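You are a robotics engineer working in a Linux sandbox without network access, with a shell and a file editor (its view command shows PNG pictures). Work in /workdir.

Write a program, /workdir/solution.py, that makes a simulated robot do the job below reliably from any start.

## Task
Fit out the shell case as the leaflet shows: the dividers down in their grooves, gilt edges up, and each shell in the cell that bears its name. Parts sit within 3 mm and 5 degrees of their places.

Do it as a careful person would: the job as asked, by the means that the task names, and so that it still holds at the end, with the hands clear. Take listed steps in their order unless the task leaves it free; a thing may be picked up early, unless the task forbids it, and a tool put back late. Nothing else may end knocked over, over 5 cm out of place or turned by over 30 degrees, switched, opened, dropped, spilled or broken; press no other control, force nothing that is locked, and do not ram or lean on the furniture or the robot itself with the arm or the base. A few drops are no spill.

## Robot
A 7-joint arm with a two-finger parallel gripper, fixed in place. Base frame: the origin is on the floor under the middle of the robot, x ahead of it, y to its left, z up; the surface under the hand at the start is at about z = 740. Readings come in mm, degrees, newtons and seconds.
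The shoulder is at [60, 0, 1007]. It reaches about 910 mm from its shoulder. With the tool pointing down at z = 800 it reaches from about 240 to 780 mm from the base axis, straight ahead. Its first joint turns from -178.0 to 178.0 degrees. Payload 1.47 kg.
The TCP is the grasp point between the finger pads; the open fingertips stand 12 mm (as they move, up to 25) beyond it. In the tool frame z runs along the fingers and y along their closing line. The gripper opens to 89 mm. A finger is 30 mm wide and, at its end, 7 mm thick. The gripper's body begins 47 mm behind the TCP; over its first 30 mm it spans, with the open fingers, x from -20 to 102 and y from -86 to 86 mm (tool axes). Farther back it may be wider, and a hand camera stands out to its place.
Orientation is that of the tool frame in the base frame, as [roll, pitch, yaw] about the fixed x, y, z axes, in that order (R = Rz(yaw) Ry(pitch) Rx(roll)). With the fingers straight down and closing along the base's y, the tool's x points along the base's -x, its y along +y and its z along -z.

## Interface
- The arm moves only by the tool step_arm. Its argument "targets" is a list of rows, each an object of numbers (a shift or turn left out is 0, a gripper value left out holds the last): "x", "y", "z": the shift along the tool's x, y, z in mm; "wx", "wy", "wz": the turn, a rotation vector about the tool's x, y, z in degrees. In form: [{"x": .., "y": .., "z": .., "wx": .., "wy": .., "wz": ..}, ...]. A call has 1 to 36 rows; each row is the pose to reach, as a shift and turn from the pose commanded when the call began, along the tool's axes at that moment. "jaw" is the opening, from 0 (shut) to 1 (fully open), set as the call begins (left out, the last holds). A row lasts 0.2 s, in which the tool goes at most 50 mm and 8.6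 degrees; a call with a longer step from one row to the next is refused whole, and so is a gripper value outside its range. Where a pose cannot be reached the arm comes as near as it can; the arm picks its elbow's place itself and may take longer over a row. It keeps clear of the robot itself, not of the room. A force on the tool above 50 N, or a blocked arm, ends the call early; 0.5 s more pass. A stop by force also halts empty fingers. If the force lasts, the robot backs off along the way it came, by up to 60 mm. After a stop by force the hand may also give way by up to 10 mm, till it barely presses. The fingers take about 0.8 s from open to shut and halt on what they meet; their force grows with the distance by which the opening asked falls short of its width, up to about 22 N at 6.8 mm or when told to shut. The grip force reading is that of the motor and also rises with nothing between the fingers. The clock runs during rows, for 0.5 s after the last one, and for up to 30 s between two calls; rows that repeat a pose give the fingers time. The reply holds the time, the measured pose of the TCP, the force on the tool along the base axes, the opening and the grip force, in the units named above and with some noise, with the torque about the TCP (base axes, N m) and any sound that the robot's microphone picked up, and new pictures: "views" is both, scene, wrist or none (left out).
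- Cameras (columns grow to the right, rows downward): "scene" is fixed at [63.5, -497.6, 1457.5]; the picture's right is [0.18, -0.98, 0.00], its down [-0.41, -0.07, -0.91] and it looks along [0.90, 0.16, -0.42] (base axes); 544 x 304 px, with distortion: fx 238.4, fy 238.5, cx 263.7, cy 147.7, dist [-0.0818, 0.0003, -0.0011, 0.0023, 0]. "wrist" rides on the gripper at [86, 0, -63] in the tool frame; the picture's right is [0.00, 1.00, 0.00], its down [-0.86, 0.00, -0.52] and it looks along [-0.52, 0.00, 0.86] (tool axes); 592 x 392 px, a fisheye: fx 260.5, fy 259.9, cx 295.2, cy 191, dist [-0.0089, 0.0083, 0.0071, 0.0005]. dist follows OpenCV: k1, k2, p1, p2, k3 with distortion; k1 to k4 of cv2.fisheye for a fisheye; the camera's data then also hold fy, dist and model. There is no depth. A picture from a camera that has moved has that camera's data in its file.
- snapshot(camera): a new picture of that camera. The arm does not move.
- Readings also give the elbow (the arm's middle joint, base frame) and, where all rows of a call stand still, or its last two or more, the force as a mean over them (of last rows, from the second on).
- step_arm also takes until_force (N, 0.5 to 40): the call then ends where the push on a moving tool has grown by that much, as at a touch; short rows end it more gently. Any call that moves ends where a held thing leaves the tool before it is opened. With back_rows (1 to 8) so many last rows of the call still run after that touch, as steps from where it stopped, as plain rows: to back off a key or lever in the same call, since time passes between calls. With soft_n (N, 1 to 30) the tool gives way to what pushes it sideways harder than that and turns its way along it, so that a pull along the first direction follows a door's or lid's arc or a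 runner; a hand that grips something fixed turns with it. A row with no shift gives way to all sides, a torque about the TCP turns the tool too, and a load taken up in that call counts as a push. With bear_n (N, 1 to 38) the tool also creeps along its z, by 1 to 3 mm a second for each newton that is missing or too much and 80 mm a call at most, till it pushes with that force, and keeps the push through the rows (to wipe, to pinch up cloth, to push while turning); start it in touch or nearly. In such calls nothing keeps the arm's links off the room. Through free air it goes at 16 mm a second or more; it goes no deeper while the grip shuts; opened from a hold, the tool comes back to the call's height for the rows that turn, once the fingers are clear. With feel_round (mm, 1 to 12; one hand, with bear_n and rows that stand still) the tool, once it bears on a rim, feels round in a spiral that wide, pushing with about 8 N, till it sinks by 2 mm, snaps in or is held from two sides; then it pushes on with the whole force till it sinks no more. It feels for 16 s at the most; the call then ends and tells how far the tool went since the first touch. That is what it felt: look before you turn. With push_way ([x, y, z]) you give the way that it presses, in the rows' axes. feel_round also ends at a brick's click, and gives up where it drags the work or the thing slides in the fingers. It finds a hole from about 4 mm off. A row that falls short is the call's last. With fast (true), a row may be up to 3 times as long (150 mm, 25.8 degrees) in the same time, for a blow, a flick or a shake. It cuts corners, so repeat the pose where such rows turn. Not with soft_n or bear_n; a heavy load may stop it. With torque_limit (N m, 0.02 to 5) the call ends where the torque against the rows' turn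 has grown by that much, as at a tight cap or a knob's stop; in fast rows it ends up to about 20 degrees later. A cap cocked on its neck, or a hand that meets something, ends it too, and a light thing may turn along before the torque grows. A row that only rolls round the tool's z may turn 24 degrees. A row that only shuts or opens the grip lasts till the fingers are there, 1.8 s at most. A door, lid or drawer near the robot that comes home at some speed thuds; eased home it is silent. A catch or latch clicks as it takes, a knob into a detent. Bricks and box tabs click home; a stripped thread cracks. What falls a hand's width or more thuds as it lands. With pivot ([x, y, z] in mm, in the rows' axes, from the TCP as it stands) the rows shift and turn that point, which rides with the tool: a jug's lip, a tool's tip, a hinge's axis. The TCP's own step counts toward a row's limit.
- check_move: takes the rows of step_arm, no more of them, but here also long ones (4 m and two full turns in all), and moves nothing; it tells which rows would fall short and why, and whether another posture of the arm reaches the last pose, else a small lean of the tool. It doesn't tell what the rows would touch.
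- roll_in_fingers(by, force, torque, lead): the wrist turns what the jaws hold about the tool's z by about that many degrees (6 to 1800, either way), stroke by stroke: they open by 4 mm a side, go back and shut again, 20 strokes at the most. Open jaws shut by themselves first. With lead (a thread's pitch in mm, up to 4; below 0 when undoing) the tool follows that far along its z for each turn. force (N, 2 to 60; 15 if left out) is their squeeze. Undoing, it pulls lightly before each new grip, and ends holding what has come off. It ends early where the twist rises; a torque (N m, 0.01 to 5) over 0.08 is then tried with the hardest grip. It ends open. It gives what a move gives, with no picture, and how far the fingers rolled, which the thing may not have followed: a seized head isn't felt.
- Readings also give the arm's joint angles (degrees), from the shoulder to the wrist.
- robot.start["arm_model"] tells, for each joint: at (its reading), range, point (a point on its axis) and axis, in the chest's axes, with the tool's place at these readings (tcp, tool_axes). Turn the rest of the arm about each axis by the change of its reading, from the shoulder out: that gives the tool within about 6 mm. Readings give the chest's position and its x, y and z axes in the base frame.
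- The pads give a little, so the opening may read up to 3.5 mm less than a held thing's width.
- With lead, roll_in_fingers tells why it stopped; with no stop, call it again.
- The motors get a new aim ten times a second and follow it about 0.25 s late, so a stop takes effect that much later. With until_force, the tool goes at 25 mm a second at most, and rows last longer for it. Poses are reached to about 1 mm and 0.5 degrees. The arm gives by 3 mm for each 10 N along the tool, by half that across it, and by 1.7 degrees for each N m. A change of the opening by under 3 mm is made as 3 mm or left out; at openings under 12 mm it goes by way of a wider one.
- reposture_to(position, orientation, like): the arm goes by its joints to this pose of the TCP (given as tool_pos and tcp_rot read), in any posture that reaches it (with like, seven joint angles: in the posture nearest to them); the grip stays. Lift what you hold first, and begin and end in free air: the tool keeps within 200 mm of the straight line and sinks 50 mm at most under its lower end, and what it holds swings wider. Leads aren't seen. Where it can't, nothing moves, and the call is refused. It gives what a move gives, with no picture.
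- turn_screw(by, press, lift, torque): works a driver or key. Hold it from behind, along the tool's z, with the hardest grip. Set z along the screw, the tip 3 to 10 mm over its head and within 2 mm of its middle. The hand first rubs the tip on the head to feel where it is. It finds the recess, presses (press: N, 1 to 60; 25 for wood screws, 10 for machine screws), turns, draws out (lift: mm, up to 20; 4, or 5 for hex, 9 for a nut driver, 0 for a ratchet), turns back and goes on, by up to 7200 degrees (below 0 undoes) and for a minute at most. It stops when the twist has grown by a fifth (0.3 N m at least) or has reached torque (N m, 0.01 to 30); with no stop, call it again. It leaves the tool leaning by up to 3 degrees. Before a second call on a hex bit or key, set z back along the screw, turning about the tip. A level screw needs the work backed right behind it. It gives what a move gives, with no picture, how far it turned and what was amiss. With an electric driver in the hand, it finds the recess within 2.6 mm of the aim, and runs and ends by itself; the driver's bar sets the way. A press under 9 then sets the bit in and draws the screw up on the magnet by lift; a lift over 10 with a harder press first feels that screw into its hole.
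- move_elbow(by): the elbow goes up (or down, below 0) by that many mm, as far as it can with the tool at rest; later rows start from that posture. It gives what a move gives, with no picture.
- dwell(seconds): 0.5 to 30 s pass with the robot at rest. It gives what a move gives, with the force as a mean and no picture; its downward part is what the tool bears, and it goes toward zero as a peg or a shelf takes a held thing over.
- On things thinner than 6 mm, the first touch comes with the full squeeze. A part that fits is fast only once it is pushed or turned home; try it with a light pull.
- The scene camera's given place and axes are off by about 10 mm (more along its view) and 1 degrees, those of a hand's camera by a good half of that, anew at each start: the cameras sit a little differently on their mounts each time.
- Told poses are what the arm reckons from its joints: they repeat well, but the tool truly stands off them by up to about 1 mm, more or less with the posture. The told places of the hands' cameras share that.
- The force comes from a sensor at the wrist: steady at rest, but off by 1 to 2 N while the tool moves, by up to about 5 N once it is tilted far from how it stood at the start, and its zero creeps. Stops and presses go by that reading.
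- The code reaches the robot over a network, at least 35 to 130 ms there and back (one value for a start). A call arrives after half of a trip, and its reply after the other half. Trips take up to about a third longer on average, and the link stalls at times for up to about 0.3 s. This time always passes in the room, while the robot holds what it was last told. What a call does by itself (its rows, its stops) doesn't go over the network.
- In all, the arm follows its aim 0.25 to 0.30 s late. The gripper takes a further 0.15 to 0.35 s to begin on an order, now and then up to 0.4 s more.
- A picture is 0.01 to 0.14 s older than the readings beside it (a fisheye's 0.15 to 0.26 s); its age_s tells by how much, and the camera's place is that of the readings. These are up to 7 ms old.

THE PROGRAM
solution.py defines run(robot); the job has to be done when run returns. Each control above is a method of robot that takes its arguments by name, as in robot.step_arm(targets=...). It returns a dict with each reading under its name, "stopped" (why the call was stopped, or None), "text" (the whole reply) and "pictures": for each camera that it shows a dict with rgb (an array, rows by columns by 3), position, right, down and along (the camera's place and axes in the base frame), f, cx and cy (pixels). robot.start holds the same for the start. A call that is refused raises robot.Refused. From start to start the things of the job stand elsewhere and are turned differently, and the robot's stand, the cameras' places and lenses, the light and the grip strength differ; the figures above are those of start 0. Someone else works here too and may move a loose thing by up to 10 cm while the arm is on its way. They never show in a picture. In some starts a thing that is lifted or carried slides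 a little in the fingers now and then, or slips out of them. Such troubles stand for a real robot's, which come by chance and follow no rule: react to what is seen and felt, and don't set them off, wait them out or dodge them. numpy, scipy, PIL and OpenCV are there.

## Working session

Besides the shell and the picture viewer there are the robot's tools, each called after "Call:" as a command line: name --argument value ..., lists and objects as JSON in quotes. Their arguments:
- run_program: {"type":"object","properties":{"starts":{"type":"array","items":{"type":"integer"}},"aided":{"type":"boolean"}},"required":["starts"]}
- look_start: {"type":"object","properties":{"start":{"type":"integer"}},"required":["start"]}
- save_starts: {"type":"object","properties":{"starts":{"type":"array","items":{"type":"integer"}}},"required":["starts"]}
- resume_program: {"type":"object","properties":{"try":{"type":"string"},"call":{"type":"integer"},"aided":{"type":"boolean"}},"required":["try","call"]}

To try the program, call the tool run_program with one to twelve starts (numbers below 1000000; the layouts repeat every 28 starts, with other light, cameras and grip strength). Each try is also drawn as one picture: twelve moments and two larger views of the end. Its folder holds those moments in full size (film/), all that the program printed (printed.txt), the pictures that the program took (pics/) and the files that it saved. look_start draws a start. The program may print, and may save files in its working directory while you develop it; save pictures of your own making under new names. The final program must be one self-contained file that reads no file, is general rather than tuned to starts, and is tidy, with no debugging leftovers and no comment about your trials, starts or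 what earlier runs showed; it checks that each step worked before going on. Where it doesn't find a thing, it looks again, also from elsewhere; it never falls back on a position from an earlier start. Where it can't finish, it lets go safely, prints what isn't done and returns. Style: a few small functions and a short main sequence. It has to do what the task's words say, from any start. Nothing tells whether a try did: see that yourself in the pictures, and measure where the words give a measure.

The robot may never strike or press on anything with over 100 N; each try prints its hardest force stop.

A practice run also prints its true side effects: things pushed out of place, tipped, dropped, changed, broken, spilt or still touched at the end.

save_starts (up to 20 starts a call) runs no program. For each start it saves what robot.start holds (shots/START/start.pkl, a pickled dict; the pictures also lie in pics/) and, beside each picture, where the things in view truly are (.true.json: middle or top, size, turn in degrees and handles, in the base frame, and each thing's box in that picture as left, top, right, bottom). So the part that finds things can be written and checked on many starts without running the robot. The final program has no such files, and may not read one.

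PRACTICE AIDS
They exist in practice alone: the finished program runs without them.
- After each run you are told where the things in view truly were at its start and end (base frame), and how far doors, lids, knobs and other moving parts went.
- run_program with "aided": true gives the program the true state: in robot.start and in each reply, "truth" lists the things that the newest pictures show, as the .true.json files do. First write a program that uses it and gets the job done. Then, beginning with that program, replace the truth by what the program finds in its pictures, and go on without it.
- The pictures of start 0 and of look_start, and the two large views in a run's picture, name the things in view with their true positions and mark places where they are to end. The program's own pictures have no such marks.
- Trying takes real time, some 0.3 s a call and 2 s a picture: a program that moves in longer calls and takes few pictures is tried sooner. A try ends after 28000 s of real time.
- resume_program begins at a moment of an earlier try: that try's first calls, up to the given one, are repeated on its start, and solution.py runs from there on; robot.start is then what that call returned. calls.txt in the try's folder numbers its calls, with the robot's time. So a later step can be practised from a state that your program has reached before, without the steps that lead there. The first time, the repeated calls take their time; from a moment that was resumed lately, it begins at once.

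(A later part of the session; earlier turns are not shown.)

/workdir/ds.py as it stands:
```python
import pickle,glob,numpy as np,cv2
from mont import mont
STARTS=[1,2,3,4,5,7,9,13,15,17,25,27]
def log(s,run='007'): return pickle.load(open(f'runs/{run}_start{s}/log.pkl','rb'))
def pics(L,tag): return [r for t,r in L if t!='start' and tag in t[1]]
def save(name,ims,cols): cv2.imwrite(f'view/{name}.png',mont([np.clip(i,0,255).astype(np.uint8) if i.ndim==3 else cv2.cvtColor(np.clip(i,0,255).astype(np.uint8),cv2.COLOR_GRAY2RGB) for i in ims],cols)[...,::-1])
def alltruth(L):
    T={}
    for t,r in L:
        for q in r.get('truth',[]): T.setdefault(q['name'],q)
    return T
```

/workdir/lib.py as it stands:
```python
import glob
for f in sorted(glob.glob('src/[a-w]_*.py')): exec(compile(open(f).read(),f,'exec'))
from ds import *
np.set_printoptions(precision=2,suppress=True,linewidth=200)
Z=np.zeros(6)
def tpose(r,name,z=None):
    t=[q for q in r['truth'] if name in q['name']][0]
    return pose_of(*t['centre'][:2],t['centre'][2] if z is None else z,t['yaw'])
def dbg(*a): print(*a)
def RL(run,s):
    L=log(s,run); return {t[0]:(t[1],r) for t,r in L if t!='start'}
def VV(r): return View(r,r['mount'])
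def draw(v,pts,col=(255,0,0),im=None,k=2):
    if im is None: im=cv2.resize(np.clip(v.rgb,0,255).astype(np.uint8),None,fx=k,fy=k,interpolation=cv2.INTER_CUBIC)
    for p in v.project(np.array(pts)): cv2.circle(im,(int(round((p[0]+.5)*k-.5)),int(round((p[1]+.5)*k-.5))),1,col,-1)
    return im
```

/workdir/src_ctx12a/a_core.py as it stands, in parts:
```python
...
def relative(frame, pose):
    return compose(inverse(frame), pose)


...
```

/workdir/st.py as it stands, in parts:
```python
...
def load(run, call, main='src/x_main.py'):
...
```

```bash
cd /workdir && python - <<'EOF'
from lib import *
S=pickle.load(open('runs/052_start339/states.pkl','rb'))
for k in (285,324,359,394,429,467):
    st=S[k]; c=np.array(st['case']); print(k,'case',c[[0,1,3]],'stood',np.array(st['stood']),'rel',relative(c,np.array(st['stood']))[[0,1,3]], 'left', np.array(st['left_at']))
EOF
sed -n '276,285p;346,360p' runs/052_start339/calls_log.txt | cut -c1-210
```

```text
285 case [387.97  72.77  94.2 ] stood [314.41  91.44 802.   379.2    0.     0.  ] rel [ 24.  72. 285.] left [314.41  91.44 777.   379.2    0.    90.  ]
324 case [387.97  72.77  94.2 ] stood [385.34 108.68 802.   379.2    0.     0.  ] rel [ 36.  -0. 285.] left [385.34 108.68 777.   379.2    0.    90.  ]
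359 case [387.97  72.77  94.2 ] stood [428.27  15.57 802.   379.2    0.     0.  ] rel [-60. -36. 285.] left [428.27  15.57 788.   379.2    0.     0.  ]
394 case [387.97  72.77  94.2 ] stood [385.34 108.68 802.   379.2    0.     0.  ] rel [ 36.  -0. 285.] left [385.34 108.68 777.   379.2    0.    90.  ]
429 case [387.97  72.77  94.2 ] stood [464.17  18.2  802.   379.2    0.     0.  ] rel [-60. -72. 285.] left [464.17  18.2  788.   379.2    0.     0.  ]
467 case [387.97  72.77  94.2 ] stood [395.   -22.97 802.   349.2    0.     0.  ] rel [-96.  -0. 255.] left [395.   -22.97 777.   349.2    0.   -90.  ]
276 452.3 fit_divider>regain_divider>carry_divider [622.1, 264.5, 762.6, 0.5, -0.0, -0.0] e [0.1, -0.1, 0.0, 0.0] F [0.2, 0.0, 0.6] [0.01, 0.01, 0.02] g 52.8 0.1 j [31, 44, -7, 89, 6, 48, 21] {}  
277 453.9 carry_divider>close_on>open_to [623.0, 264.5, 764.9, 0.5, 0.1, -0.0] e [1.0, -0.1, 2.3, 0.0] F [-0.4, -0.8, 3.3] [0.03, 0.03, 0.02] g 27.9 28.4 j [31, 44, -7, 89, 6, 48, 21] {'jaw': 0.0}  
278 457.2 regain_divider>carry_divider>lay_on_case [622.1, 264.6, 778.1, 0.5, 0.1, -0.0] e [0.1, -0.0, 0.5, 0.0] F [0.2, 0.1, -0.1] [-0.02, 0.0, 0.0] g 27.9 28.1 j [31, 42, -7, 89, 6, 49, 21] {}  
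279 458.3 carry_divider>lay_on_case>travel [622.3, 264.8, 844.7, 0.5, 0.1, -0.0] e [0.3, 0.2, 0.7, 0.0] F [-0.4, -0.6, 0.3] [0.09, -0.08, 0.01] g 27.9 28.0 j [31, 36, -7, 87, 5, 57, 22] {}  
280 460.9 carry_divider>lay_on_case>travel [314.3, 91.1, 843.8, 19.3, -0.3, -0.1] e [-0.2, -0.4, -0.2, 0.1] F [0.1, 0.1, 0.3] [-0.01, -0.01, 0.01] g 27.9 27.8 j [30, -29, -11, 166, -8, 44, 6] {}  
281 461.7 carry_divider>lay_on_case>travel [314.1, 90.8, 822.5, 19.3, -0.3, -0.1] e [-0.4, -0.7, 0.8, 0.1] F [-0.5, -0.1, 0.1] [0.03, -0.1, 0.01] g 27.9 27.8 j [30, -25, -12, 167, -8, 38, 6] {}  
282 463.7 carry_divider>lay_on_case>feel_down [314.7, 90.7, 802.0, 19.3, -0.3, -0.1] e [0.2, -0.8, 0.3, 0.1] F [0.1, -0.4, 0.1] [0.07, -0.02, 0.0] g 27.9 28.1 j [30, -20, -12, 168, -8, 32, 6] {'until_force': 4}
283 465.0 carry_divider>lay_on_case>feel_down [315.3, 91.7, 799.3, 19.3, -0.2, -0.1] e [0.8, 0.2, 12.6, 0.1] F [0.3, -0.2, 0.8] [0.04, -0.01, 0.01] g 27.9 27.7 j [30, -19, -12, 168, -8, 31, 6] {'until_force': 4
284 466.4 carry_divider>lay_on_case>open_to [315.3, 91.7, 799.3, 19.3, -0.2, -0.1] e [0.8, 0.2, 0.0, 0.1] F [0.2, -0.3, 0.4] [0.04, 0.03, 0.01] g 38.1 0.0 j [30, -19, -12, 168, -8, 31, 6] {'jaw': 0.425842696629
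285 467.8 regain_divider>carry_divider>lay_on_case [314.7, 91.2, 834.3, 19.3, -0.1, -0.1] e [0.2, -0.3, 0.0, 0.1] F [-0.3, 0.0, 0.3] [-0.01, -0.06, 0.0] g 38.1 0.0 j [29, -27, -11, 166, -8, 41, 6] {}  
346 581.1 regain_divider>raise_divider>travel [380.8, 84.5, 882.5, 53.1, 0.9, 36.9] e [0.5, -0.2, 0.3, 0.0] F [-0.3, 0.9, 1.0] [-0.16, -0.13, 0.06] g 51.9 0.1 j [4, 3, -4, 130, 22, 79, -64] {}  
347 582.9 regain_divider>raise_divider>travel [396.8, 74.0, 873.9, 18.5, -0.3, 47.8] e [0.4, 0.1, -0.1, 0.1] F [-0.1, 1.5, 1.7] [-0.33, -0.07, 0.05] g 51.9 0.0 j [-2, 3, -10, 137, 42, 75, -55] {}  
348 583.9 regain_divider>raise_divider>travel [395.8, 74.5, 822.4, 18.6, -0.3, 47.9] e [-0.6, 0.6, -0.2, 0.2] F [-0.4, 1.2, 1.5] [-0.28, -0.1, 0.02] g 51.9 0.1 j [-2, 10, -9, 137, 45, 70, -61] {}  
349 587.5 fit_divider>regain_divider>raise_divider [385.7, 106.0, 792.8, 18.6, -0.3, 47.8] e [-0.1, 0.4, 0.3, 0.2] F [0.1, 1.1, 1.8] [-0.3, -0.08, 0.05] g 51.9 0.0 j [0, 13, -6, 140, 50, 64, -63] {'until_force'
350 589.5 regain_divider>raise_divider>open_to [386.5, 103.9, 792.3, 18.2, -0.1, 47.8] e [0.7, -1.7, -0.2, -0.2] F [0.4, -1.3, 1.0] [-0.44, -0.07, 0.03] g 16.7 1.5 j [0, 13, -6, 140, 51, 63, -64] {'jaw': 0.1797
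351 590.9 fit_divider>regain_divider>raise_divider [386.6, 104.6, 800.3, 18.3, -0.1, 47.8] e [0.8, -1.0, -0.2, -0.1] F [1.3, -0.7, 0.3] [-0.38, -0.09, 0.0] g 16.5 1.0 j [0, 12, -7, 141, 50, 64, -62] {}  
352 592.3 raise_divider>close_on>open_to [386.0, 106.1, 800.7, 18.4, 0.1, 48.0] e [0.2, 0.5, 0.2, -0.0] F [-0.4, 0.6, 3.0] [-0.15, -0.13, 0.02] g 6.4 27.9 j [0, 12, -6, 141, 50, 64, -63] {'jaw': 0.0}  
353 594.9 regain_divider>raise_divider>lay_on_case [385.3, 105.2, 814.7, 18.3, -0.0, 47.9] e [-0.5, -0.4, -0.8, -0.1] F [-0.1, 1.5, 1.3] [-0.31, -0.08, 0.06] g 6.4 27.4 j [0, 9, -7, 141, 49, 66, -61] {}  
354 595.7 raise_divider>lay_on_case>travel [386.2, 105.3, 843.9, 18.4, -0.0, 47.9] e [0.4, -0.3, -0.1, -0.0] F [-0.2, 1.3, 1.0] [-0.26, -0.07, 0.02] g 6.4 27.4 j [0, 5, -7, 141, 47, 68, -57] {}  
355 597.7 raise_divider>lay_on_case>travel [426.9, 20.9, 844.2, 19.0, 0.1, 0.1] e [0.6, -0.3, 0.2, -0.2] F [-0.1, 0.1, 0.4] [-0.02, -0.02, 0.01] g 6.4 27.5 j [1, -8, 2, 148, 1, 40, -16] {}  
356 598.6 raise_divider>lay_on_case>travel [425.9, 21.4, 828.0, 19.0, -0.0, 0.2] e [-0.4, 0.2, -1.0, -0.2] F [-0.1, -0.3, -0.2] [0.04, -0.03, 0.02] g 6.4 26.5 j [1, -6, 2, 149, 1, 37, -16] {}  
357 600.1 raise_divider>lay_on_case>feel_down [426.8, 21.4, 822.1, 19.1, 0.5, 0.2] e [0.5, 0.2, 13.1, -0.1] F [0.2, 0.0, -0.2] [0.01, 0.01, 0.01] g 6.4 27.2 j [1, -5, 2, 149, 1, 35, -16] {'until_force': 4} stop
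358 601.5 raise_divider>lay_on_case>open_to [426.4, 21.7, 821.8, 19.1, -0.0, -0.1] e [0.2, 0.5, -0.3, -0.1] F [0.2, -0.3, 0.5] [0.04, 0.01, 0.01] g 16.1 0.0 j [1, -4, 2, 149, 0, 35, -16] {'jaw': 0.1842696629213
359 602.9 regain_divider>raise_divider>lay_on_case [426.4, 21.7, 857.4, 19.1, -0.0, -0.1] e [0.2, 0.5, 0.3, -0.1] F [-0.3, 0.2, 0.5] [-0.02, -0.05, 0.0] g 16.1 0.1 j [2, -10, 2, 147, 0, 42, -16] {}  
360 604.9 fit_divider>regain_divider>open_to [426.6, 21.6, 857.3, 19.1, -0.0, -0.1] e [0.4, 0.4, 0.2, -0.1] F [-0.2, 0.2, 0.6] [-0.02, -0.03, 0.0] g 88.9 0.1 j [2, -10, 2, 147, 0, 42, -16] {'jaw': 1.0}  
```

```bash
cd /workdir && ls && wc -l src/*.py && cat src/a_core.py
```

```text
__pycache__
avg.pkl
ba0.py
build.sh
cam0.py
caserows.pkl
cl.py
col.py
coldata.pkl
dbg.txt
details.pkl
draws.py
ds.py
dv.sh
e1.py
ed.py
explib.py
geo0.py
incell.py
layouts.py
lib.py
mkviews.py
mont.py
mount0.pkl
mounts.pkl
nres.py
offs.py
olives.pkl
pics
plan_test.py
res.py
resume.sh
runs
shellviews.pkl
shots
show.py
slides.py
solution.py
src
src_ctx10a
src_ctx11_start
src_ctx12a
src_ctx5
src_ctx6
src_ctx7
src_ctx9a
st.py
start0
summ.py
t.py
t1.py
t2.py
t3.py
t4.py
topviews.pkl
tr.py
truemounts.pkl
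view
   295 src/a_core.py
   126 src/b_fit.py
   283 src/c_case.py
   253 src/d_div.py
   273 src/d_stray.py
    70 src/dev.py
   194 src/e_shellsee.py
   236 src/f_shellmove.py
   292 src/g_fallen.py
   112 src/h_place.py
    27 src/x_collect.py
    31 src/x_drop.py
    35 src/x_dropdiv.py
    10 src/x_exp.py
    35 src/x_flip.py
    53 src/x_grip.py
    53 src/x_ins.py
    48 src/x_main.py
    48 src/x_nudge.py
    17 src/x_one.py
    25 src/x_prof.py
    23 src/x_rec.py
    51 src/x_tumble.py
     7 src/x_up.py
  2597 total
"""Fit out the shell case: long dividers, short dividers, then the nine shells.

Lengths are in mm and angles in degrees. A pose is [x, y, z, yaw, pitch, roll]; for the tool,
yaw is the heading of its camera side, and pitch and roll lean the fingers ahead and to the left.
"""
import collections
import copy
import itertools

import cv2
import numpy as np
from scipy import ndimage, optimize
from scipy.spatial.transform import Rotation

TABLE = 740.0
SHOULDER = np.array([60.0, 0.0, 1007.0])
FULL_GAP = 89.0
TEAL, WHITE = np.float32([86, 130, 130]), 265
UP = np.array([0.0, 0.0, 1.0, 0.0, 0.0, 0.0])


class Trouble(Exception):
    """A step did not work as planned."""


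# ---------------------------------------------------------------- geometry

def wrap(angle, period=360.0):
    return (angle + period / 2) % period - period / 2


def heading(angle):
    return np.array([np.cos(np.radians(angle)), np.sin(np.radians(angle))])


def bearing(vector):
    return np.degrees(np.arctan2(vector[1], vector[0]))


def azimuth(point):
    return bearing(point[:2] - SHOULDER[:2])


def distance(a, b):
    return np.hypot(a[0] - b[0], a[1] - b[1])


def unit(vectors):
    return vectors / np.linalg.norm(vectors, axis=-1, keepdims=True)


def pose_of(x, y, z, yaw=0.0, pitch=0.0, roll=0.0):
    return np.array([x, y, z, yaw, pitch, roll], float)


def axes(pose):
    return Rotation.from_euler("ZYX", [pose[3], -pose[4], pose[5]], degrees=True).as_matrix()


def tool_axes(pose):
    return axes(pose) * [1, -1, -1]


def to_world(pose, points):
    return np.asarray(points) @ axes(pose).T + pose[:3]


def to_local(pose, points):
    return (np.asarray(points) - pose[:3]) @ axes(pose)


def pose_from(position, frame, near=0.0):
    """The pose with these axes; of the yaws that are full turns apart, the one nearest to near."""
    yaw, pitch, roll = Rotation.from_matrix(frame).as_euler("ZYX", degrees=True)
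    return pose_of(*position, near + wrap(yaw - near), -pitch, roll)


def compose(a, b):
    """The pose b, given in the frame a, as a pose in the frame that a is given in."""
    return pose_from(to_world(a, b[:3]), axes(a) @ axes(b), a[3] + b[3])


def inverse(pose):
    return pose_from(to_local(pose, np.zeros(3)), axes(pose).T, -pose[3])


def relative(frame, pose):
    return compose(inverse(frame), pose)


def moved(pose, ahead=0.0, left=0.0, up=0.0, turn=0.0):
    """The pose shifted level along and across its heading, raised and turned."""
    shift = ahead * heading(pose[3]) + left * heading(pose[3] + 90)
    return pose + pose_of(*shift, up, turn)


def turned_about(pose, pivot, angle):
    return compose(pose_of(*pivot[:2], 0, angle), pose - pose_of(*pivot[:2], 0))


def aligned(pose, yaw):
    """The pose, or the same turned end for end, whichever heads nearer to the yaw."""
    turn = yaw + wrap(pose[3] - yaw, 180) - pose[3]
    return moved(pose, turn=turn) * np.r_[1, 1, 1, 1, [heading(turn)[0]] * 2]


def unwound(pose):
    """The same tool pose, with the yaw that keeps the last joint nearest to its middle."""
    return pose + pose_of(0, 0, 0, azimuth(pose) + wrap(pose[3] - azimuth(pose)) - pose[3])


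def tip_length(gap):
    """How far the fingertips stand beyond the TCP; they swing on links of 55 mm."""
    return np.sqrt(55.0 ** 2 - ((gap - 18) / 2) ** 2) - 29.7


def reachable(pose, spare=0.0):
    """Whether the arm takes this tool pose, elbow up and clear of its limits, with some to spare."""
    frame = tool_axes(pose)
    fingers = frame[:, 2]
    flange = pose[:3] - 247 * fingers - SHOULDER
    forearm = unit(flange)
    for _ in range(4):
        offset = unit(forearm - (forearm @ fingers) * fingers)
        wrist = flange - 76 * offset
        span, out = np.linalg.norm(wrist), np.hypot(*wrist[:2])
        bend = np.arccos(np.clip((span ** 2 + 351.2 ** 2 - 297.7 ** 2) / (702.4 * span), -1, 1))
        slope = np.arctan2(wrist[2], out) - bend - np.radians(12.7)
        forearm = np.r_[wrist[:2] / out * np.cos(slope), np.sin(slope)]
    near = azimuth(pose) - pose[3]
    last_joint = near + wrap(-bearing(offset @ frame) - near)
    return (160 + spare < span < 642 - spare and out > 115 + spare and abs(last_joint) < 162
            and forearm @ fingers < np.cos(np.radians(14 + spare)) and offset @ flange > 0)


# ---------------------------------------------------------------- pictures

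def balanced(rgb):
    """The picture with its exposure and colour cast evened out on the teal table.

    The camera flattens its highlights, so these change less than the darker values.
    """
    red, green, blue = rgb.transpose(2, 0, 1)
    table = (green > 40) & (green > 1.2 * red) & (np.abs(blue - green) < 0.14 * green)
    if table.sum() < 2000:
        return rgb
    gain = np.log(1 - TEAL / WHITE) / np.log(1 - np.median(rgb[table], axis=0) / WHITE)
    return WHITE * (1 - (1 - rgb / WHITE) ** gain)


class View:
    """A picture of the hand camera; mount is the camera's pose in the tool's frame."""

    def __init__(self, reply, mount):
        self.data = reply["pictures"]["wrist"]
        self.rgb = balanced(self.data["rgb"].astype(np.float32))
        self.tool, self.gap = measured_pose(reply), reply["finger_gap"]
        self.remount(mount)

    def remount(self, mount):
        camera = compose(self.tool, mount)
        self.mount, self.position, self.frame = mount, camera[:3], axes(camera)

    def project(self, points):
        local = (points - self.position) @ self.frame
        radius = np.hypot(local[..., 0], local[..., 1]) + 1e-9
        angle = np.arctan2(radius, local[..., 2])
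        scale = angle * np.polyval([*self.data["dist"][::-1], 1], angle ** 2) / radius
        focal, middle = [self.data["f"], self.data["fy"]], [self.data["cx"], self.data["cy"]]
        return local[..., :2] * scale[..., None] * focal + middle

    def sees(self, points):
        """Which points lie inside the picture and not behind the hand."""
        pixels = self.project(points)
        height, width = self.rgb.shape[:2]
        inside = (pixels[..., 1] > 3) & (pixels[..., 1] < height - 58)
        inside &= np.hypot(pixels[..., 0] - width / 2, pixels[..., 1] - height / 2) < 0.47 * width
        eye = to_local(self.tool, self.position)
        ray = to_local(self.tool, points) - eye
        for front in (17.0, -17.0):
            part = (front - eye[0]) / np.minimum(ray[..., :1], -1e-6)
            hit = eye + ray * part
            side, above_tip = np.abs(hit[..., 1]) - self.gap / 2, hit[..., 2] + tip_length(self.gap)
            inside &= ~((part[..., 0] < 1) & (above_tip > -3) & (side > -5)
                        & (side < np.where(above_tip > 36, 60, 16)))
        return inside

    def colours(self, points):
        return sample(self.rgb, self.project(points))


def sample(image, pixels):
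    pixels = pixels.astype(np.float32)
    return cv2.remap(image, pixels[..., 0], pixels[..., 1], cv2.INTER_LINEAR)


def grid(pose, half_x, half_y, step):
    """A raster of points in the pose's plane; columns run along its x, rows along its y."""
    x, y = np.meshgrid(np.arange(-half_x, half_x + step / 2, step),
                       np.arange(-half_y, half_y + step / 2, step))
    return to_world(pose, np.dstack([x, y, 0 * x]))


# ---------------------------------------------------------------- the arm

def measured_pose(reply):
    frame = Rotation.from_euler("xyz", reply["tcp_rot"], degrees=True).as_matrix() * [1, -1, -1]
    place = np.array(reply["tool_pos"])
    return pose_from(place, frame, azimuth(place) - reply["joint angles"][6])


def told_mount(reply):
    camera = reply["pictures"]["wrist"]
    frame = np.array([camera[key] for key in ("right", "down", "along")]).T
    return relative(measured_pose(reply), pose_from(camera["position"], frame))


class Arm:
    """Moves the tool to poses in the base frame; aim is the pose last commanded."""

    def __init__(self, robot):
        self.robot, self.reply = robot, robot.start
        self.aim, self.mount = self.pose, told_mount(self.reply)

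    @property
    def pose(self):
        return measured_pose(self.reply)

    @property
    def gap(self):
        return self.reply["finger_gap"]

    @property
    def force(self):
        return np.array(self.reply["force"])

    @property
    def holding(self):
        return self.gap > 3 and self.reply["grip_force"] > 8

    def follow(self, poses, **options):
        """Run the poses as the rows of one call. True if the call was stopped early."""
        frame, rows = tool_axes(self.aim), []
        for pose in poses:
            turn = Rotation.from_matrix(frame.T @ tool_axes(pose)).as_rotvec(degrees=True)
            shift = (pose - self.aim)[:3] @ frame
            rows.append(dict(zip(("x", "y", "z", "wx", "wy", "wz"), np.r_[shift, turn].tolist())))
        self.reply = self.robot.step_arm(targets=rows, **options)
        stopped = self.reply["stopped"] is not None
        way = np.concatenate([np.linspace(*row, 50) for row in zip([self.aim, *poses], poses)])
        self.aim = way[np.linalg.norm(way - self.pose, axis=1).argmin() if stopped else -1]
        if np.any(np.abs(self.pose - self.aim) > [6, 6, 6, 3, 3, 3]):
            self.aim, stopped = self.pose, True
        elif "bear_n" in options:
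            self.aim = self.pose
        return stopped

    def slide(self, goal, step=40.0, **options):
        """Go straight to the goal, by at most step a row. True if stopped on the way."""
        change = goal - self.aim
        count = max(np.linalg.norm(change[:3]) / step, np.abs(change[3:]).sum() / 8, 1)
        poses = np.linspace(self.aim, goal, int(np.ceil(count)) + 1)[1:]
        return any(self.follow(poses[i:i + 20], **options) for i in range(0, len(poses), 20))

    def go(self, goal, step=40.0, **options):
        if self.slide(goal, step, **options):
            raise Trouble(f"the arm stopped on its way: {self.reply['stopped']}")

    def feel_down(self, goal, beyond, force=3.0):
        """Come down on the goal, or up to beyond it. Gives how far over it something was met."""
        for height, step in ((5, 3), (-beyond, 1.5)):
            if self.aim[2] > goal[2] + height:
                if self.slide(goal + height * UP, step, until_force=force):
                    break
        return self.pose[2] - goal[2]

    def open_to(self, gap, pose=None):
        poses = [self.aim if pose is None else pose] * 2
        self.follow(poses, jaw=float(np.clip(gap / FULL_GAP, 0, 1)))

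    def straighten(self):
        """Take the present pose anew with the elbow up, in line with the shoulder and the hand."""
        way = azimuth(self.aim)
        like = [way, 10, 0, 120, 0, 50, wrap(way - self.aim[3])]
        try:
            self.reply = self.robot.reposture_to(position=self.reply["tool_pos"],
                                                 orientation=self.reply["tcp_rot"],
                                                 like=np.float64(like).tolist())
        except self.robot.Refused:
            return
        self.aim = self.pose

    def look(self):
        self.follow([self.aim] * 2, views="wrist")
        return View(self.reply, self.mount)
```

```bash
cd /workdir && cat src/b_fit.py src/c_case.py
```

```text
# ---------------------------------------------------------------- finding things by colour

def tint(rgb):
    """Red over green, blue over green and brightness, all as logarithms."""
    red, green, blue = np.moveaxis(np.log(rgb + 12), -1, 0)
    return np.stack([red - green, blue - green, (red + green + blue) / 3], axis=-1)


def paint(usual, spread):
    """A function that tells how like this tint a colour is, from 0 to 1."""
    return lambda rgb: np.exp(-0.5 * np.sum(((tint(rgb) - usual) / spread) ** 2, axis=-1))


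CLOTH = paint((-0.38, 0.00, 4.8), (0.12, 0.08, 1.0))
FELT = paint((-0.37, 0.29, 4.8), (0.16, 0.11, 1.0))
ROSEWOOD = paint((0.42, -0.15, 4.2), (0.22, 0.12, 0.7))
PAPER = paint((-0.03, -0.02, 5.3), (0.10, 0.08, 0.5))


def gold(rgb):
    return np.clip((np.minimum(rgb[..., 0], rgb[..., 1]) - rgb[..., 2] - 38) / 44, 0, 1)


def patch(half_x, half_y, x=0.0, y=0.0, step=2.0):
    return grid(pose_of(x, y, 0), half_x, half_y, step).reshape(-1, 3)


def border(half_x, half_y):
    return np.concatenate([patch(half_x, 0, y=side * half_y) for side in (-1, 1)]
                          + [patch(0, half_y, x=side * half_x) for side in (-1, 1)])


def everywhere(points):
    return True


def search(view, pattern, area, half, step, turns, allowed=everywhere, telling=everywhere):
    """Where in the area a pattern of (paint, weight, spots) shows best; gives score and pose.

    Allowed tells where its middle may lie, and telling which points of the view count.
    """
    margin = int(max(np.linalg.norm(spots, axis=1).max() for *_, spots in pattern) / step) + 1
    points = grid(area, half[0] + margin * step, half[1] + margin * step, step)
    colours, seen = view.colours(points), view.sees(points) & telling(points)
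    maps = {like: np.float32(like(colours) * seen) for like in {part[0] for part in pattern}}
    middles = points[margin:-margin, margin:-margin]
    wanted = allowed(middles)
    found = []
    for turn in turns:
        kernels = {like: np.zeros((2 * margin + 1,) * 2, np.float32) for like in maps}
        for like, weight, spots in pattern:
            cells = np.rint(to_world(pose_of(0, 0, 0, turn), spots) / step).astype(int) + margin
            np.add.at(kernels[like], (cells[:, 1], cells[:, 0]), weight / len(spots))
        scores = wanted * sum(cv2.matchTemplate(maps[p], kernels[p], cv2.TM_CCORR) for p in maps)
        best = np.unravel_index(scores.argmax(), scores.shape)
        found.append((scores[best], pose_of(*middles[best], area[3] + turn)))
    return best_of(found)


def best_of(scored):
    return max(scored, key=lambda item: item[0])


# ---------------------------------------------------------------- measuring things by their edges

def edge(start, end, across, channel, spacing=4.0):
    """Rows of [point, direction, across, channel]; the colour channel rises across the edge."""
    start, end = np.array(start, float), np.array(end, float)
    points = np.linspace(start, end, max(int(np.linalg.norm(end - start) / spacing) + 1, 3))
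    return np.array([[point, unit(end - start), across, channel] for point in points])


def trace(view, pose, edges, reach):
    """Look within reach (pixels) of each edge point; gives edges, pixels found and normals."""
    points = to_world(pose, edges[:, 0])
    pixels = view.project(points)
    along, across = (view.project(points + edges[:, i] @ axes(pose).T) - pixels for i in (1, 2))
    normals = unit(along)[:, ::-1] * [1, -1]
    normals *= np.sign(np.sum(normals * across, axis=1, keepdims=True))
    steps = np.arange(-reach - 3, reach + 3.1, 0.5)
    lines = pixels[:, None] + normals[:, None] * steps[:, None]
    profiles = np.einsum("nkc,nc->nk", sample(view.rgb, lines), edges[:, 3])
    rise = ndimage.gaussian_filter1d(profiles, 1.8, order=1)[:, 5:-5]
    peak = rise[:, 1:-1].argmax(axis=1) + 1
    before, top, after = (rise[np.arange(len(peak)), peak + i] for i in (-1, 0, 1))
    found = view.sees(points) & (top > 1.2) & (top >= np.maximum(before, after))
    shift = steps[peak + 5] + 0.25 * (before - after) / np.minimum(before - 2 * top + after, -1e-6)
    return edges[found], (pixels + normals * shift[:, None])[found], normals[found]


def fit(views, model, pose, freedom, reaches=(14, 6, 3), loose_mount=False):
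    """Fit the model's edges to the views; gives the share that fits, and the pose.

    Freedom is how far each value of the pose may be off, along the pose's own axes. Blur may shift
    all gilt edges alike. The share is the smaller of those for edges that face along x and along y.
    """
    scale = np.r_[freedom, np.array([6, 6, 8, 1, 1, 1]) * loose_mount]
    mount, change = views[0].mount, np.zeros(13)

    def placed(change):
        for view in views:
            view.remount(compose(mount, (change[:12] * scale)[6:]))
        return compose(pose, (change[:12] * scale)[:6])

    def misses(change):
        place = placed(change)
        return np.concatenate([
            np.sum((view.project(to_world(place, found[:, 0])) - pixels) * normals, axis=1)
            + 0.3 * change[12] * np.trunc(found[:, 3, 2])
            for view, (found, pixels, normals) in zip(views, traces)])

    def count(edges):
        return np.bincount(np.abs(edges[:, 2, :2]).argmax(axis=1), minlength=2)

    place = pose
    for reach in reaches:
        edges = [model(to_local(place, view.position)) for view in views]
        traces = [trace(view, place, rows, reach) for view, rows in zip(views, edges)]
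        change = optimize.least_squares(lambda c: np.r_[misses(c) * 6 / reach, c], change,
                                        loss="soft_l1" if reach > 4 else "cauchy", xtol=1e-4).x
        place = placed(change)
    in_view = sum(count(e[view.sees(to_world(place, e[:, 0]))]) for view, e in zip(views, edges))
    fitting = count(np.concatenate([found for found, *_ in traces])[np.abs(misses(change)) < 1])
    return (fitting / np.maximum(in_view, 3)).min(), place


# ---------------------------------------------------------------- the case and the leaflet

RIM, FLOOR = 774.0, 746.7
OUTSIDE, INSIDE = np.array([130.0, 112.0]), np.array([118.0, 100.0])
CELL = np.array([81.0, 69.0])
WHOLE_TABLE = pose_of(560, 80, RIM), (340, 660)
GILT = np.array([0.5, 0.5, -1])
LEVEL = np.array([10, 10, 0, 3, 0, 0])
CASE = [(FELT, 0.4, patch(96, 78, step=6)), (ROSEWOOD, 0.4, border(124, 106)),
        (CLOTH, 0.2, border(146, 128))]
LEAFLET = [(PAPER, 0.6, patch(2, 204, x=6)), (CLOTH, 0.4, patch(4, 204, x=-9)),
           (PAPER, -0.1, patch(2, 8, 6, 224)), (PAPER, -0.1, patch(2, 8, 6, -224))]


def case_edges(eye, divided=False):
    """The edges of the case's rim as seen from eye (origin on the rim), and of its gilt grid."""
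    edges = []
    for axis, side in itertools.product((0, 1), (-1, 1)):
        out, along, pitch = np.eye(3)[axis] * side, np.eye(3)[1 - axis], CELL[1 - axis]
        lines = [(OUTSIDE[axis], (-1, eye @ out < OUTSIDE[axis], 0)), (INSIDE[axis], (1, 0, -0.5))]
        lines += [(CELL[axis] / 2 - 3 * face, face * GILT) for face in (-1, 1)] * divided
        for (offset, channel), cell in itertools.product(lines, (-1, 0, 1)):
            middle, half = out * offset + along * pitch * cell, along * (pitch / 2 - 8)
            edges.append(edge(middle - half, middle + half, out, channel))
    return np.concatenate(edges)


def in_case(case, points, margin=0):
    return np.all(np.abs(to_local(case, points)[..., :2]) < OUTSIDE + margin, axis=-1)


def cell_middle(case, points):
    """The middle of the nearest cell, in the case's frame."""
    return np.clip(np.rint(to_local(case, points)[..., :2] / CELL), -1, 1) * CELL


def against_ground(view, case, points):
    """Which points the camera sees against the cloth or a cell's floor, not the case's wood."""
    rays = points - view.position
    ends = [view.position + rays * (z - view.position[2]) / rays[..., 2:] for z in (FLOOR, RIM)]
    middle = cell_middle(case, ends[0])
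    in_cell = [np.abs(to_local(case, end)[..., :2] - middle) < CELL / 2 - 4 for end in ends]
    return np.all(in_cell, axis=(0, -1)) | ~(in_case(case, ends[0], 2) | in_case(case, ends[1], 2))


def label_score(view, case):
    """How white the strips are where the names stand, if the case reads this way round."""
    strips = np.stack([patch(100, 3, y=row * CELL[1] + 25) for row in (-1, 0)])
    points = to_world(case - (RIM - FLOOR) * UP, strips)
    return np.sum(PAPER(view.colours(points)) * view.sees(points))


def spot_case(view):
    score, case = search(view, CASE, *WHOLE_TABLE, 5, range(0, 180, 4))
    return case if score > 0.4 else None


def spot_leaflet(view):
    """How well the leaflet shows, and the middle of its lower front edge, heading into it."""
    return search(view, LEAFLET, pose_of(820, 100, TABLE), (150, 450), 3, range(-30, 31, 2))


# ---------------------------------------------------------------- keeping clear

def box(pose, half_x, half_y, height):
    """An obstacle that stands on the table: the pose of its middle, and its half sizes."""
    return pose_of(*pose[:2], TABLE + height / 2, pose[3]), np.array([half_x, half_y, height / 2])


def over(obstacle, points):
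    """Which points lie over the obstacle, or in it."""
    middle, half = obstacle
    return np.all(np.abs(to_local(middle, points)[..., :2]) < half[:2], axis=-1)


def hand_points(gap):
    """Points on the fingers, their links, the hand's body and its camera, in the tool's frame."""
    tip, inner = -tip_length(gap), gap / 2
    blocks = [(np.linspace(-15, 15, 7), inner + np.array([0, 3.5, 7]), tip + np.arange(0, 37, 4)),
              ([-8, -3, 3, 8], [inner + 10.4, inner + 13.8], tip + np.arange(8, 37, 4)),
              ([-15, 0, 15], [inner + 14, inner + 24], [tip + 40]),
              ([-20, 0, 20], [0, inner + 20, inner + 42], [47, 85]),
              ([-40, 40], [0, 40], [80, 160, 240]), ([70, 104], [0, 22], [45, 85]),
              ([-85], [0, 25], [110, 190])]
    half = np.array([point for block in blocks for point in itertools.product(*block)])
    return np.r_[half, half * [1, -1, 1]]


def clearance(pose, gap, obstacles):
    """How near the hand comes to any of the obstacles; below zero it runs into one."""
    points, nearest = to_world(pose, hand_points(gap)), np.inf
    for middle, half in obstacles:
        beyond = np.abs(to_local(middle, points)) - half
        gaps = np.linalg.norm(np.maximum(beyond, 0), axis=1) + np.minimum(beyond.max(axis=1), 0)
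        nearest = min(nearest, gaps.min())
    return nearest


def walls(case, divided=True):
    """The case's walls, and its dividers, as obstacles."""
    lines = [(124, 0, 6, 112), (0, 106, 130, 6), *[(40.5, 0, 3, 100), (0, 34.5, 118, 3)] * divided]
    return [box(moved(case, x * side, y * side), half_x, half_y, RIM - TABLE)
            for x, y, half_x, half_y in lines for side in (-1, 1)]


def leaning_face(foot):
    """The leaflet as an obstacle, with some room to spare."""
    face = compose(foot + pose_of(0, 0, 0, 0, -25), pose_of(90, 0, 150))
    return face, np.array([100.0, 222.0, 170.0])


# ---------------------------------------------------------------- looking around

CRUISE = 850.0
SWERVES = sorted(itertools.product((0, 30, -30, 60, -60, -100, -150), (0, 0.5, 1)),
                 key=lambda swerve: abs(swerve[0]) + 140 * swerve[1])
STATIONS = [pose_of(*(SHOULDER[:2] + out * heading(way)), z, way, pitch)
            for way, out, z, pitch in ((45, 540, 990, 33), (10, 540, 990, 33), (-25, 540, 990, 33),
                                       (-40, 400, 980, 0), (0, 400, 980, 0), (40, 400, 980, 0))]


class Bench:
    """The arm, and where things were last seen."""

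    def __init__(self, robot):
        self.arm = Arm(robot)
        self.case = self.leaflet = self.rack = self.rack_middle = None
        self.taken_at = self.left_at = self.in_hand = None
        self.stood, self.standing = None, []
        self.rack_turn, self.roll_axis, self.divided = 0, 0, False
        self.shells, self.fallen, self.backs = {}, set(), {}

    def move_case(self, case):
        """Note a new place of the case, and of the shells that lie in it."""
        for shell, pose in self.shells.items():
            if in_case(self.case, pose[:3]):
                self.shells[shell] = compose(case, relative(self.case, pose))
        self.case = case

    def leave(self, place):
        """Note where the shell in the hand is left; if it is gone already, it has fallen."""
        if not self.arm.holding:
            self.fallen.add(self.in_hand)
        self.shells[self.in_hand], self.in_hand = place, None

    def allows(self, pose, gap=FULL_GAP, spare=0.0):
        return reachable(pose, spare) and (
            self.leaflet is None or clearance(pose, gap, [leaning_face(self.leaflet)]) > 0)

    def route(self, start, goal):
        """Poses by way of which the tool crosses over: straight, swerving, or leaning less."""
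        steps = np.linspace(0, 1, 6)[1:, None]
        for spare, (out, upright), part in itertools.product((8, 0), SWERVES, (0.25, 0)):
            vias = [start + t * (goal - start) for t in (part, 1 - part)]
            vias = [via + pose_of(*out * heading(azimuth(via)), 2 * upright * via[4], 0,
                                  -upright * via[4]) for via in vias]
            legs = [(start, vias[0], 0), (*vias, spare), (goal, vias[1], 0)]
            if all(self.allows(pose, self.arm.gap, margin)
                   for a, b, margin in legs for pose in a + steps * (b - a)):
                return vias if out or upright else []
        return []

    def travel(self, goal, height):
        """Rise to the height, cross over, and go on to the goal."""
        arm = self.arm
        ends = [np.r_[p[:2], max(p[2], height), p[3:]] for p in (arm.aim, goal)]
        for pose in (ends[0], *self.route(*ends), ends[1], goal):
            if np.abs(pose - arm.aim).max() > 0.05:
                arm.go(pose)
        arm.aim = arm.aim + 0.3 * (arm.pose - arm.aim)

    def look_from(self, pose):
        arm = self.arm
        joints = arm.reply["joint angles"]
        if not arm.holding and (abs(joints[2]) > 50 or joints[5] < 0):
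            way = azimuth(arm.aim)
            arm.slide(np.r_[arm.aim[:2], max(arm.aim[2], CRUISE), arm.aim[3:]])
            arm.slide(pose_of(*(SHOULDER[:2] + 420 * heading(way)), 960, way))
            arm.straighten()
        self.travel(pose, CRUISE)
        return self.arm.look()

    def look_down(self, target, height, pitches=(25, 33, 15, 5), yaws=None):
        """Look with the camera at this height straight over the target, or as near as it gets."""
        yaws = azimuth(target) + np.array([0, 40, -40, 80, -80]) if yaws is None else yaws
        for back, yaw, pitch in itertools.product(range(0, 301, 20), yaws, pitches):
            pose = unwound(pose_of(*target[:2], TABLE + height, yaw, pitch))
            pose[:3] -= axes(pose) @ [86, 0, 63] + np.r_[back * heading(azimuth(target)), 0]
            if pose[2] > RIM + 35 and self.allows(pose):
                return self.look_from(pose)
        raise Trouble("there is no place to look from")

    def seek(self, what, spot, near=None, views=()):
        """Try spot on the views at hand, from over the last known place, then from all around."""
        close = (self.look_down(near, 260) for _ in range(near is not None))
        for view in itertools.chain(views, close, map(self.look_from, STATIONS)):
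            found = spot(view)
            if found is not None:
                return found
        raise Trouble(f"{what} is not to be seen")


def calibrate(bench):
    """Look at the case from all sides, for its place and the true mounting of the camera."""
    for _ in range(4):
        rough = bench.seek("the case", spot_case, bench.case, [bench.look_down(bench.case, 250)])
        views = [bench.look_down(rough, 250)]
        for turn, height, ahead, left in ((-120, 900, -10, 0), (-120, 835, -25, 0), (0, 835, -25, 0),
                                          (0, 880, -25, -140), (0, 920, 0, 0), (0, 880, -25, 140),
                                          (120, 900, -10, 0), (120, 835, -25, 0)):
            pose = moved(pose_of(*rough[:2], height, azimuth(rough) + turn), ahead, left)
            if bench.allows(pose):
                views.append(bench.look_from(pose))
        share, case = fit(views, case_edges, rough, LEVEL, (20, 10, 5, 3), loose_mount=True)
        bench.case = max((case, moved(case, turn=180)), key=lambda c: label_score(views[0], c))
        if share > 0.8:
            bench.arm.mount = views[0].mount
            return
    raise Trouble("the case cannot be measured")


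def get_bearings(bench):
    views = []
    for pose in STATIONS:
        views.insert(0, bench.look_from(pose))
        score, foot = best_of(map(spot_leaflet, views))
        if score > 0.9 - 0.08 * len(views) and len(views) > 1:
            break
    else:
        raise Trouble("the leaflet is not to be seen")
    bench.leaflet, bench.case = foot, bench.seek("the case", spot_case, views=views)
    calibrate(bench)


def sees_case(bench, view):
    """Measure the case anew in this view. False if it is not where it was."""
    share, case = fit([view], lambda eye: case_edges(eye, bench.divided), bench.case,
                      [10, 10, 2, 3, 0.5, 0.5])
    if share > 0.55:
        bench.move_case(pose_of(*case[:2], RIM, case[3]))
    return share > 0.55


def find_case(bench):
    """Look down on the case and measure it, wherever it stands now."""
    for _ in range(3):
        view = bench.look_down(bench.case, 230)
        if sees_case(bench, view):
            return view
        bench.move_case(aligned(bench.seek("the case", spot_case, bench.case, [view]), bench.case[3]))
    raise Trouble("the case cannot be measured")


def close_on(bench, gap, what):
    """Close the fingers to this gap, and check that they hold something."""
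    bench.taken_at = bench.arm.aim
    bench.arm.open_to(gap)
    if not bench.arm.holding:
        raise Trouble(f"the fingers did not get {what}")


def withdraw(arm):
    arm.slide(np.r_[arm.aim[:2], max(arm.aim[2], RIM + 40), arm.aim[3:]], 12)


def let_go(bench):
    """Set down whatever is held where it was taken from, and lift the hand clear."""
    arm = bench.arm
    try:
        if arm.holding:
            if distance(arm.aim, bench.taken_at) > 3:
                bench.travel(bench.taken_at + 50 * UP, CRUISE)
            arm.feel_down(bench.taken_at, 2)
    except Trouble:
        arm.feel_down(np.r_[arm.aim[:2], TABLE, arm.aim[3:]], 0)
    bench.left_at = arm.pose
    if bench.in_hand:
        bench.leave(pose_of(*arm.pose[:2], TABLE))
    if arm.holding:
        arm.open_to(arm.gap + 5)
    withdraw(arm)
```

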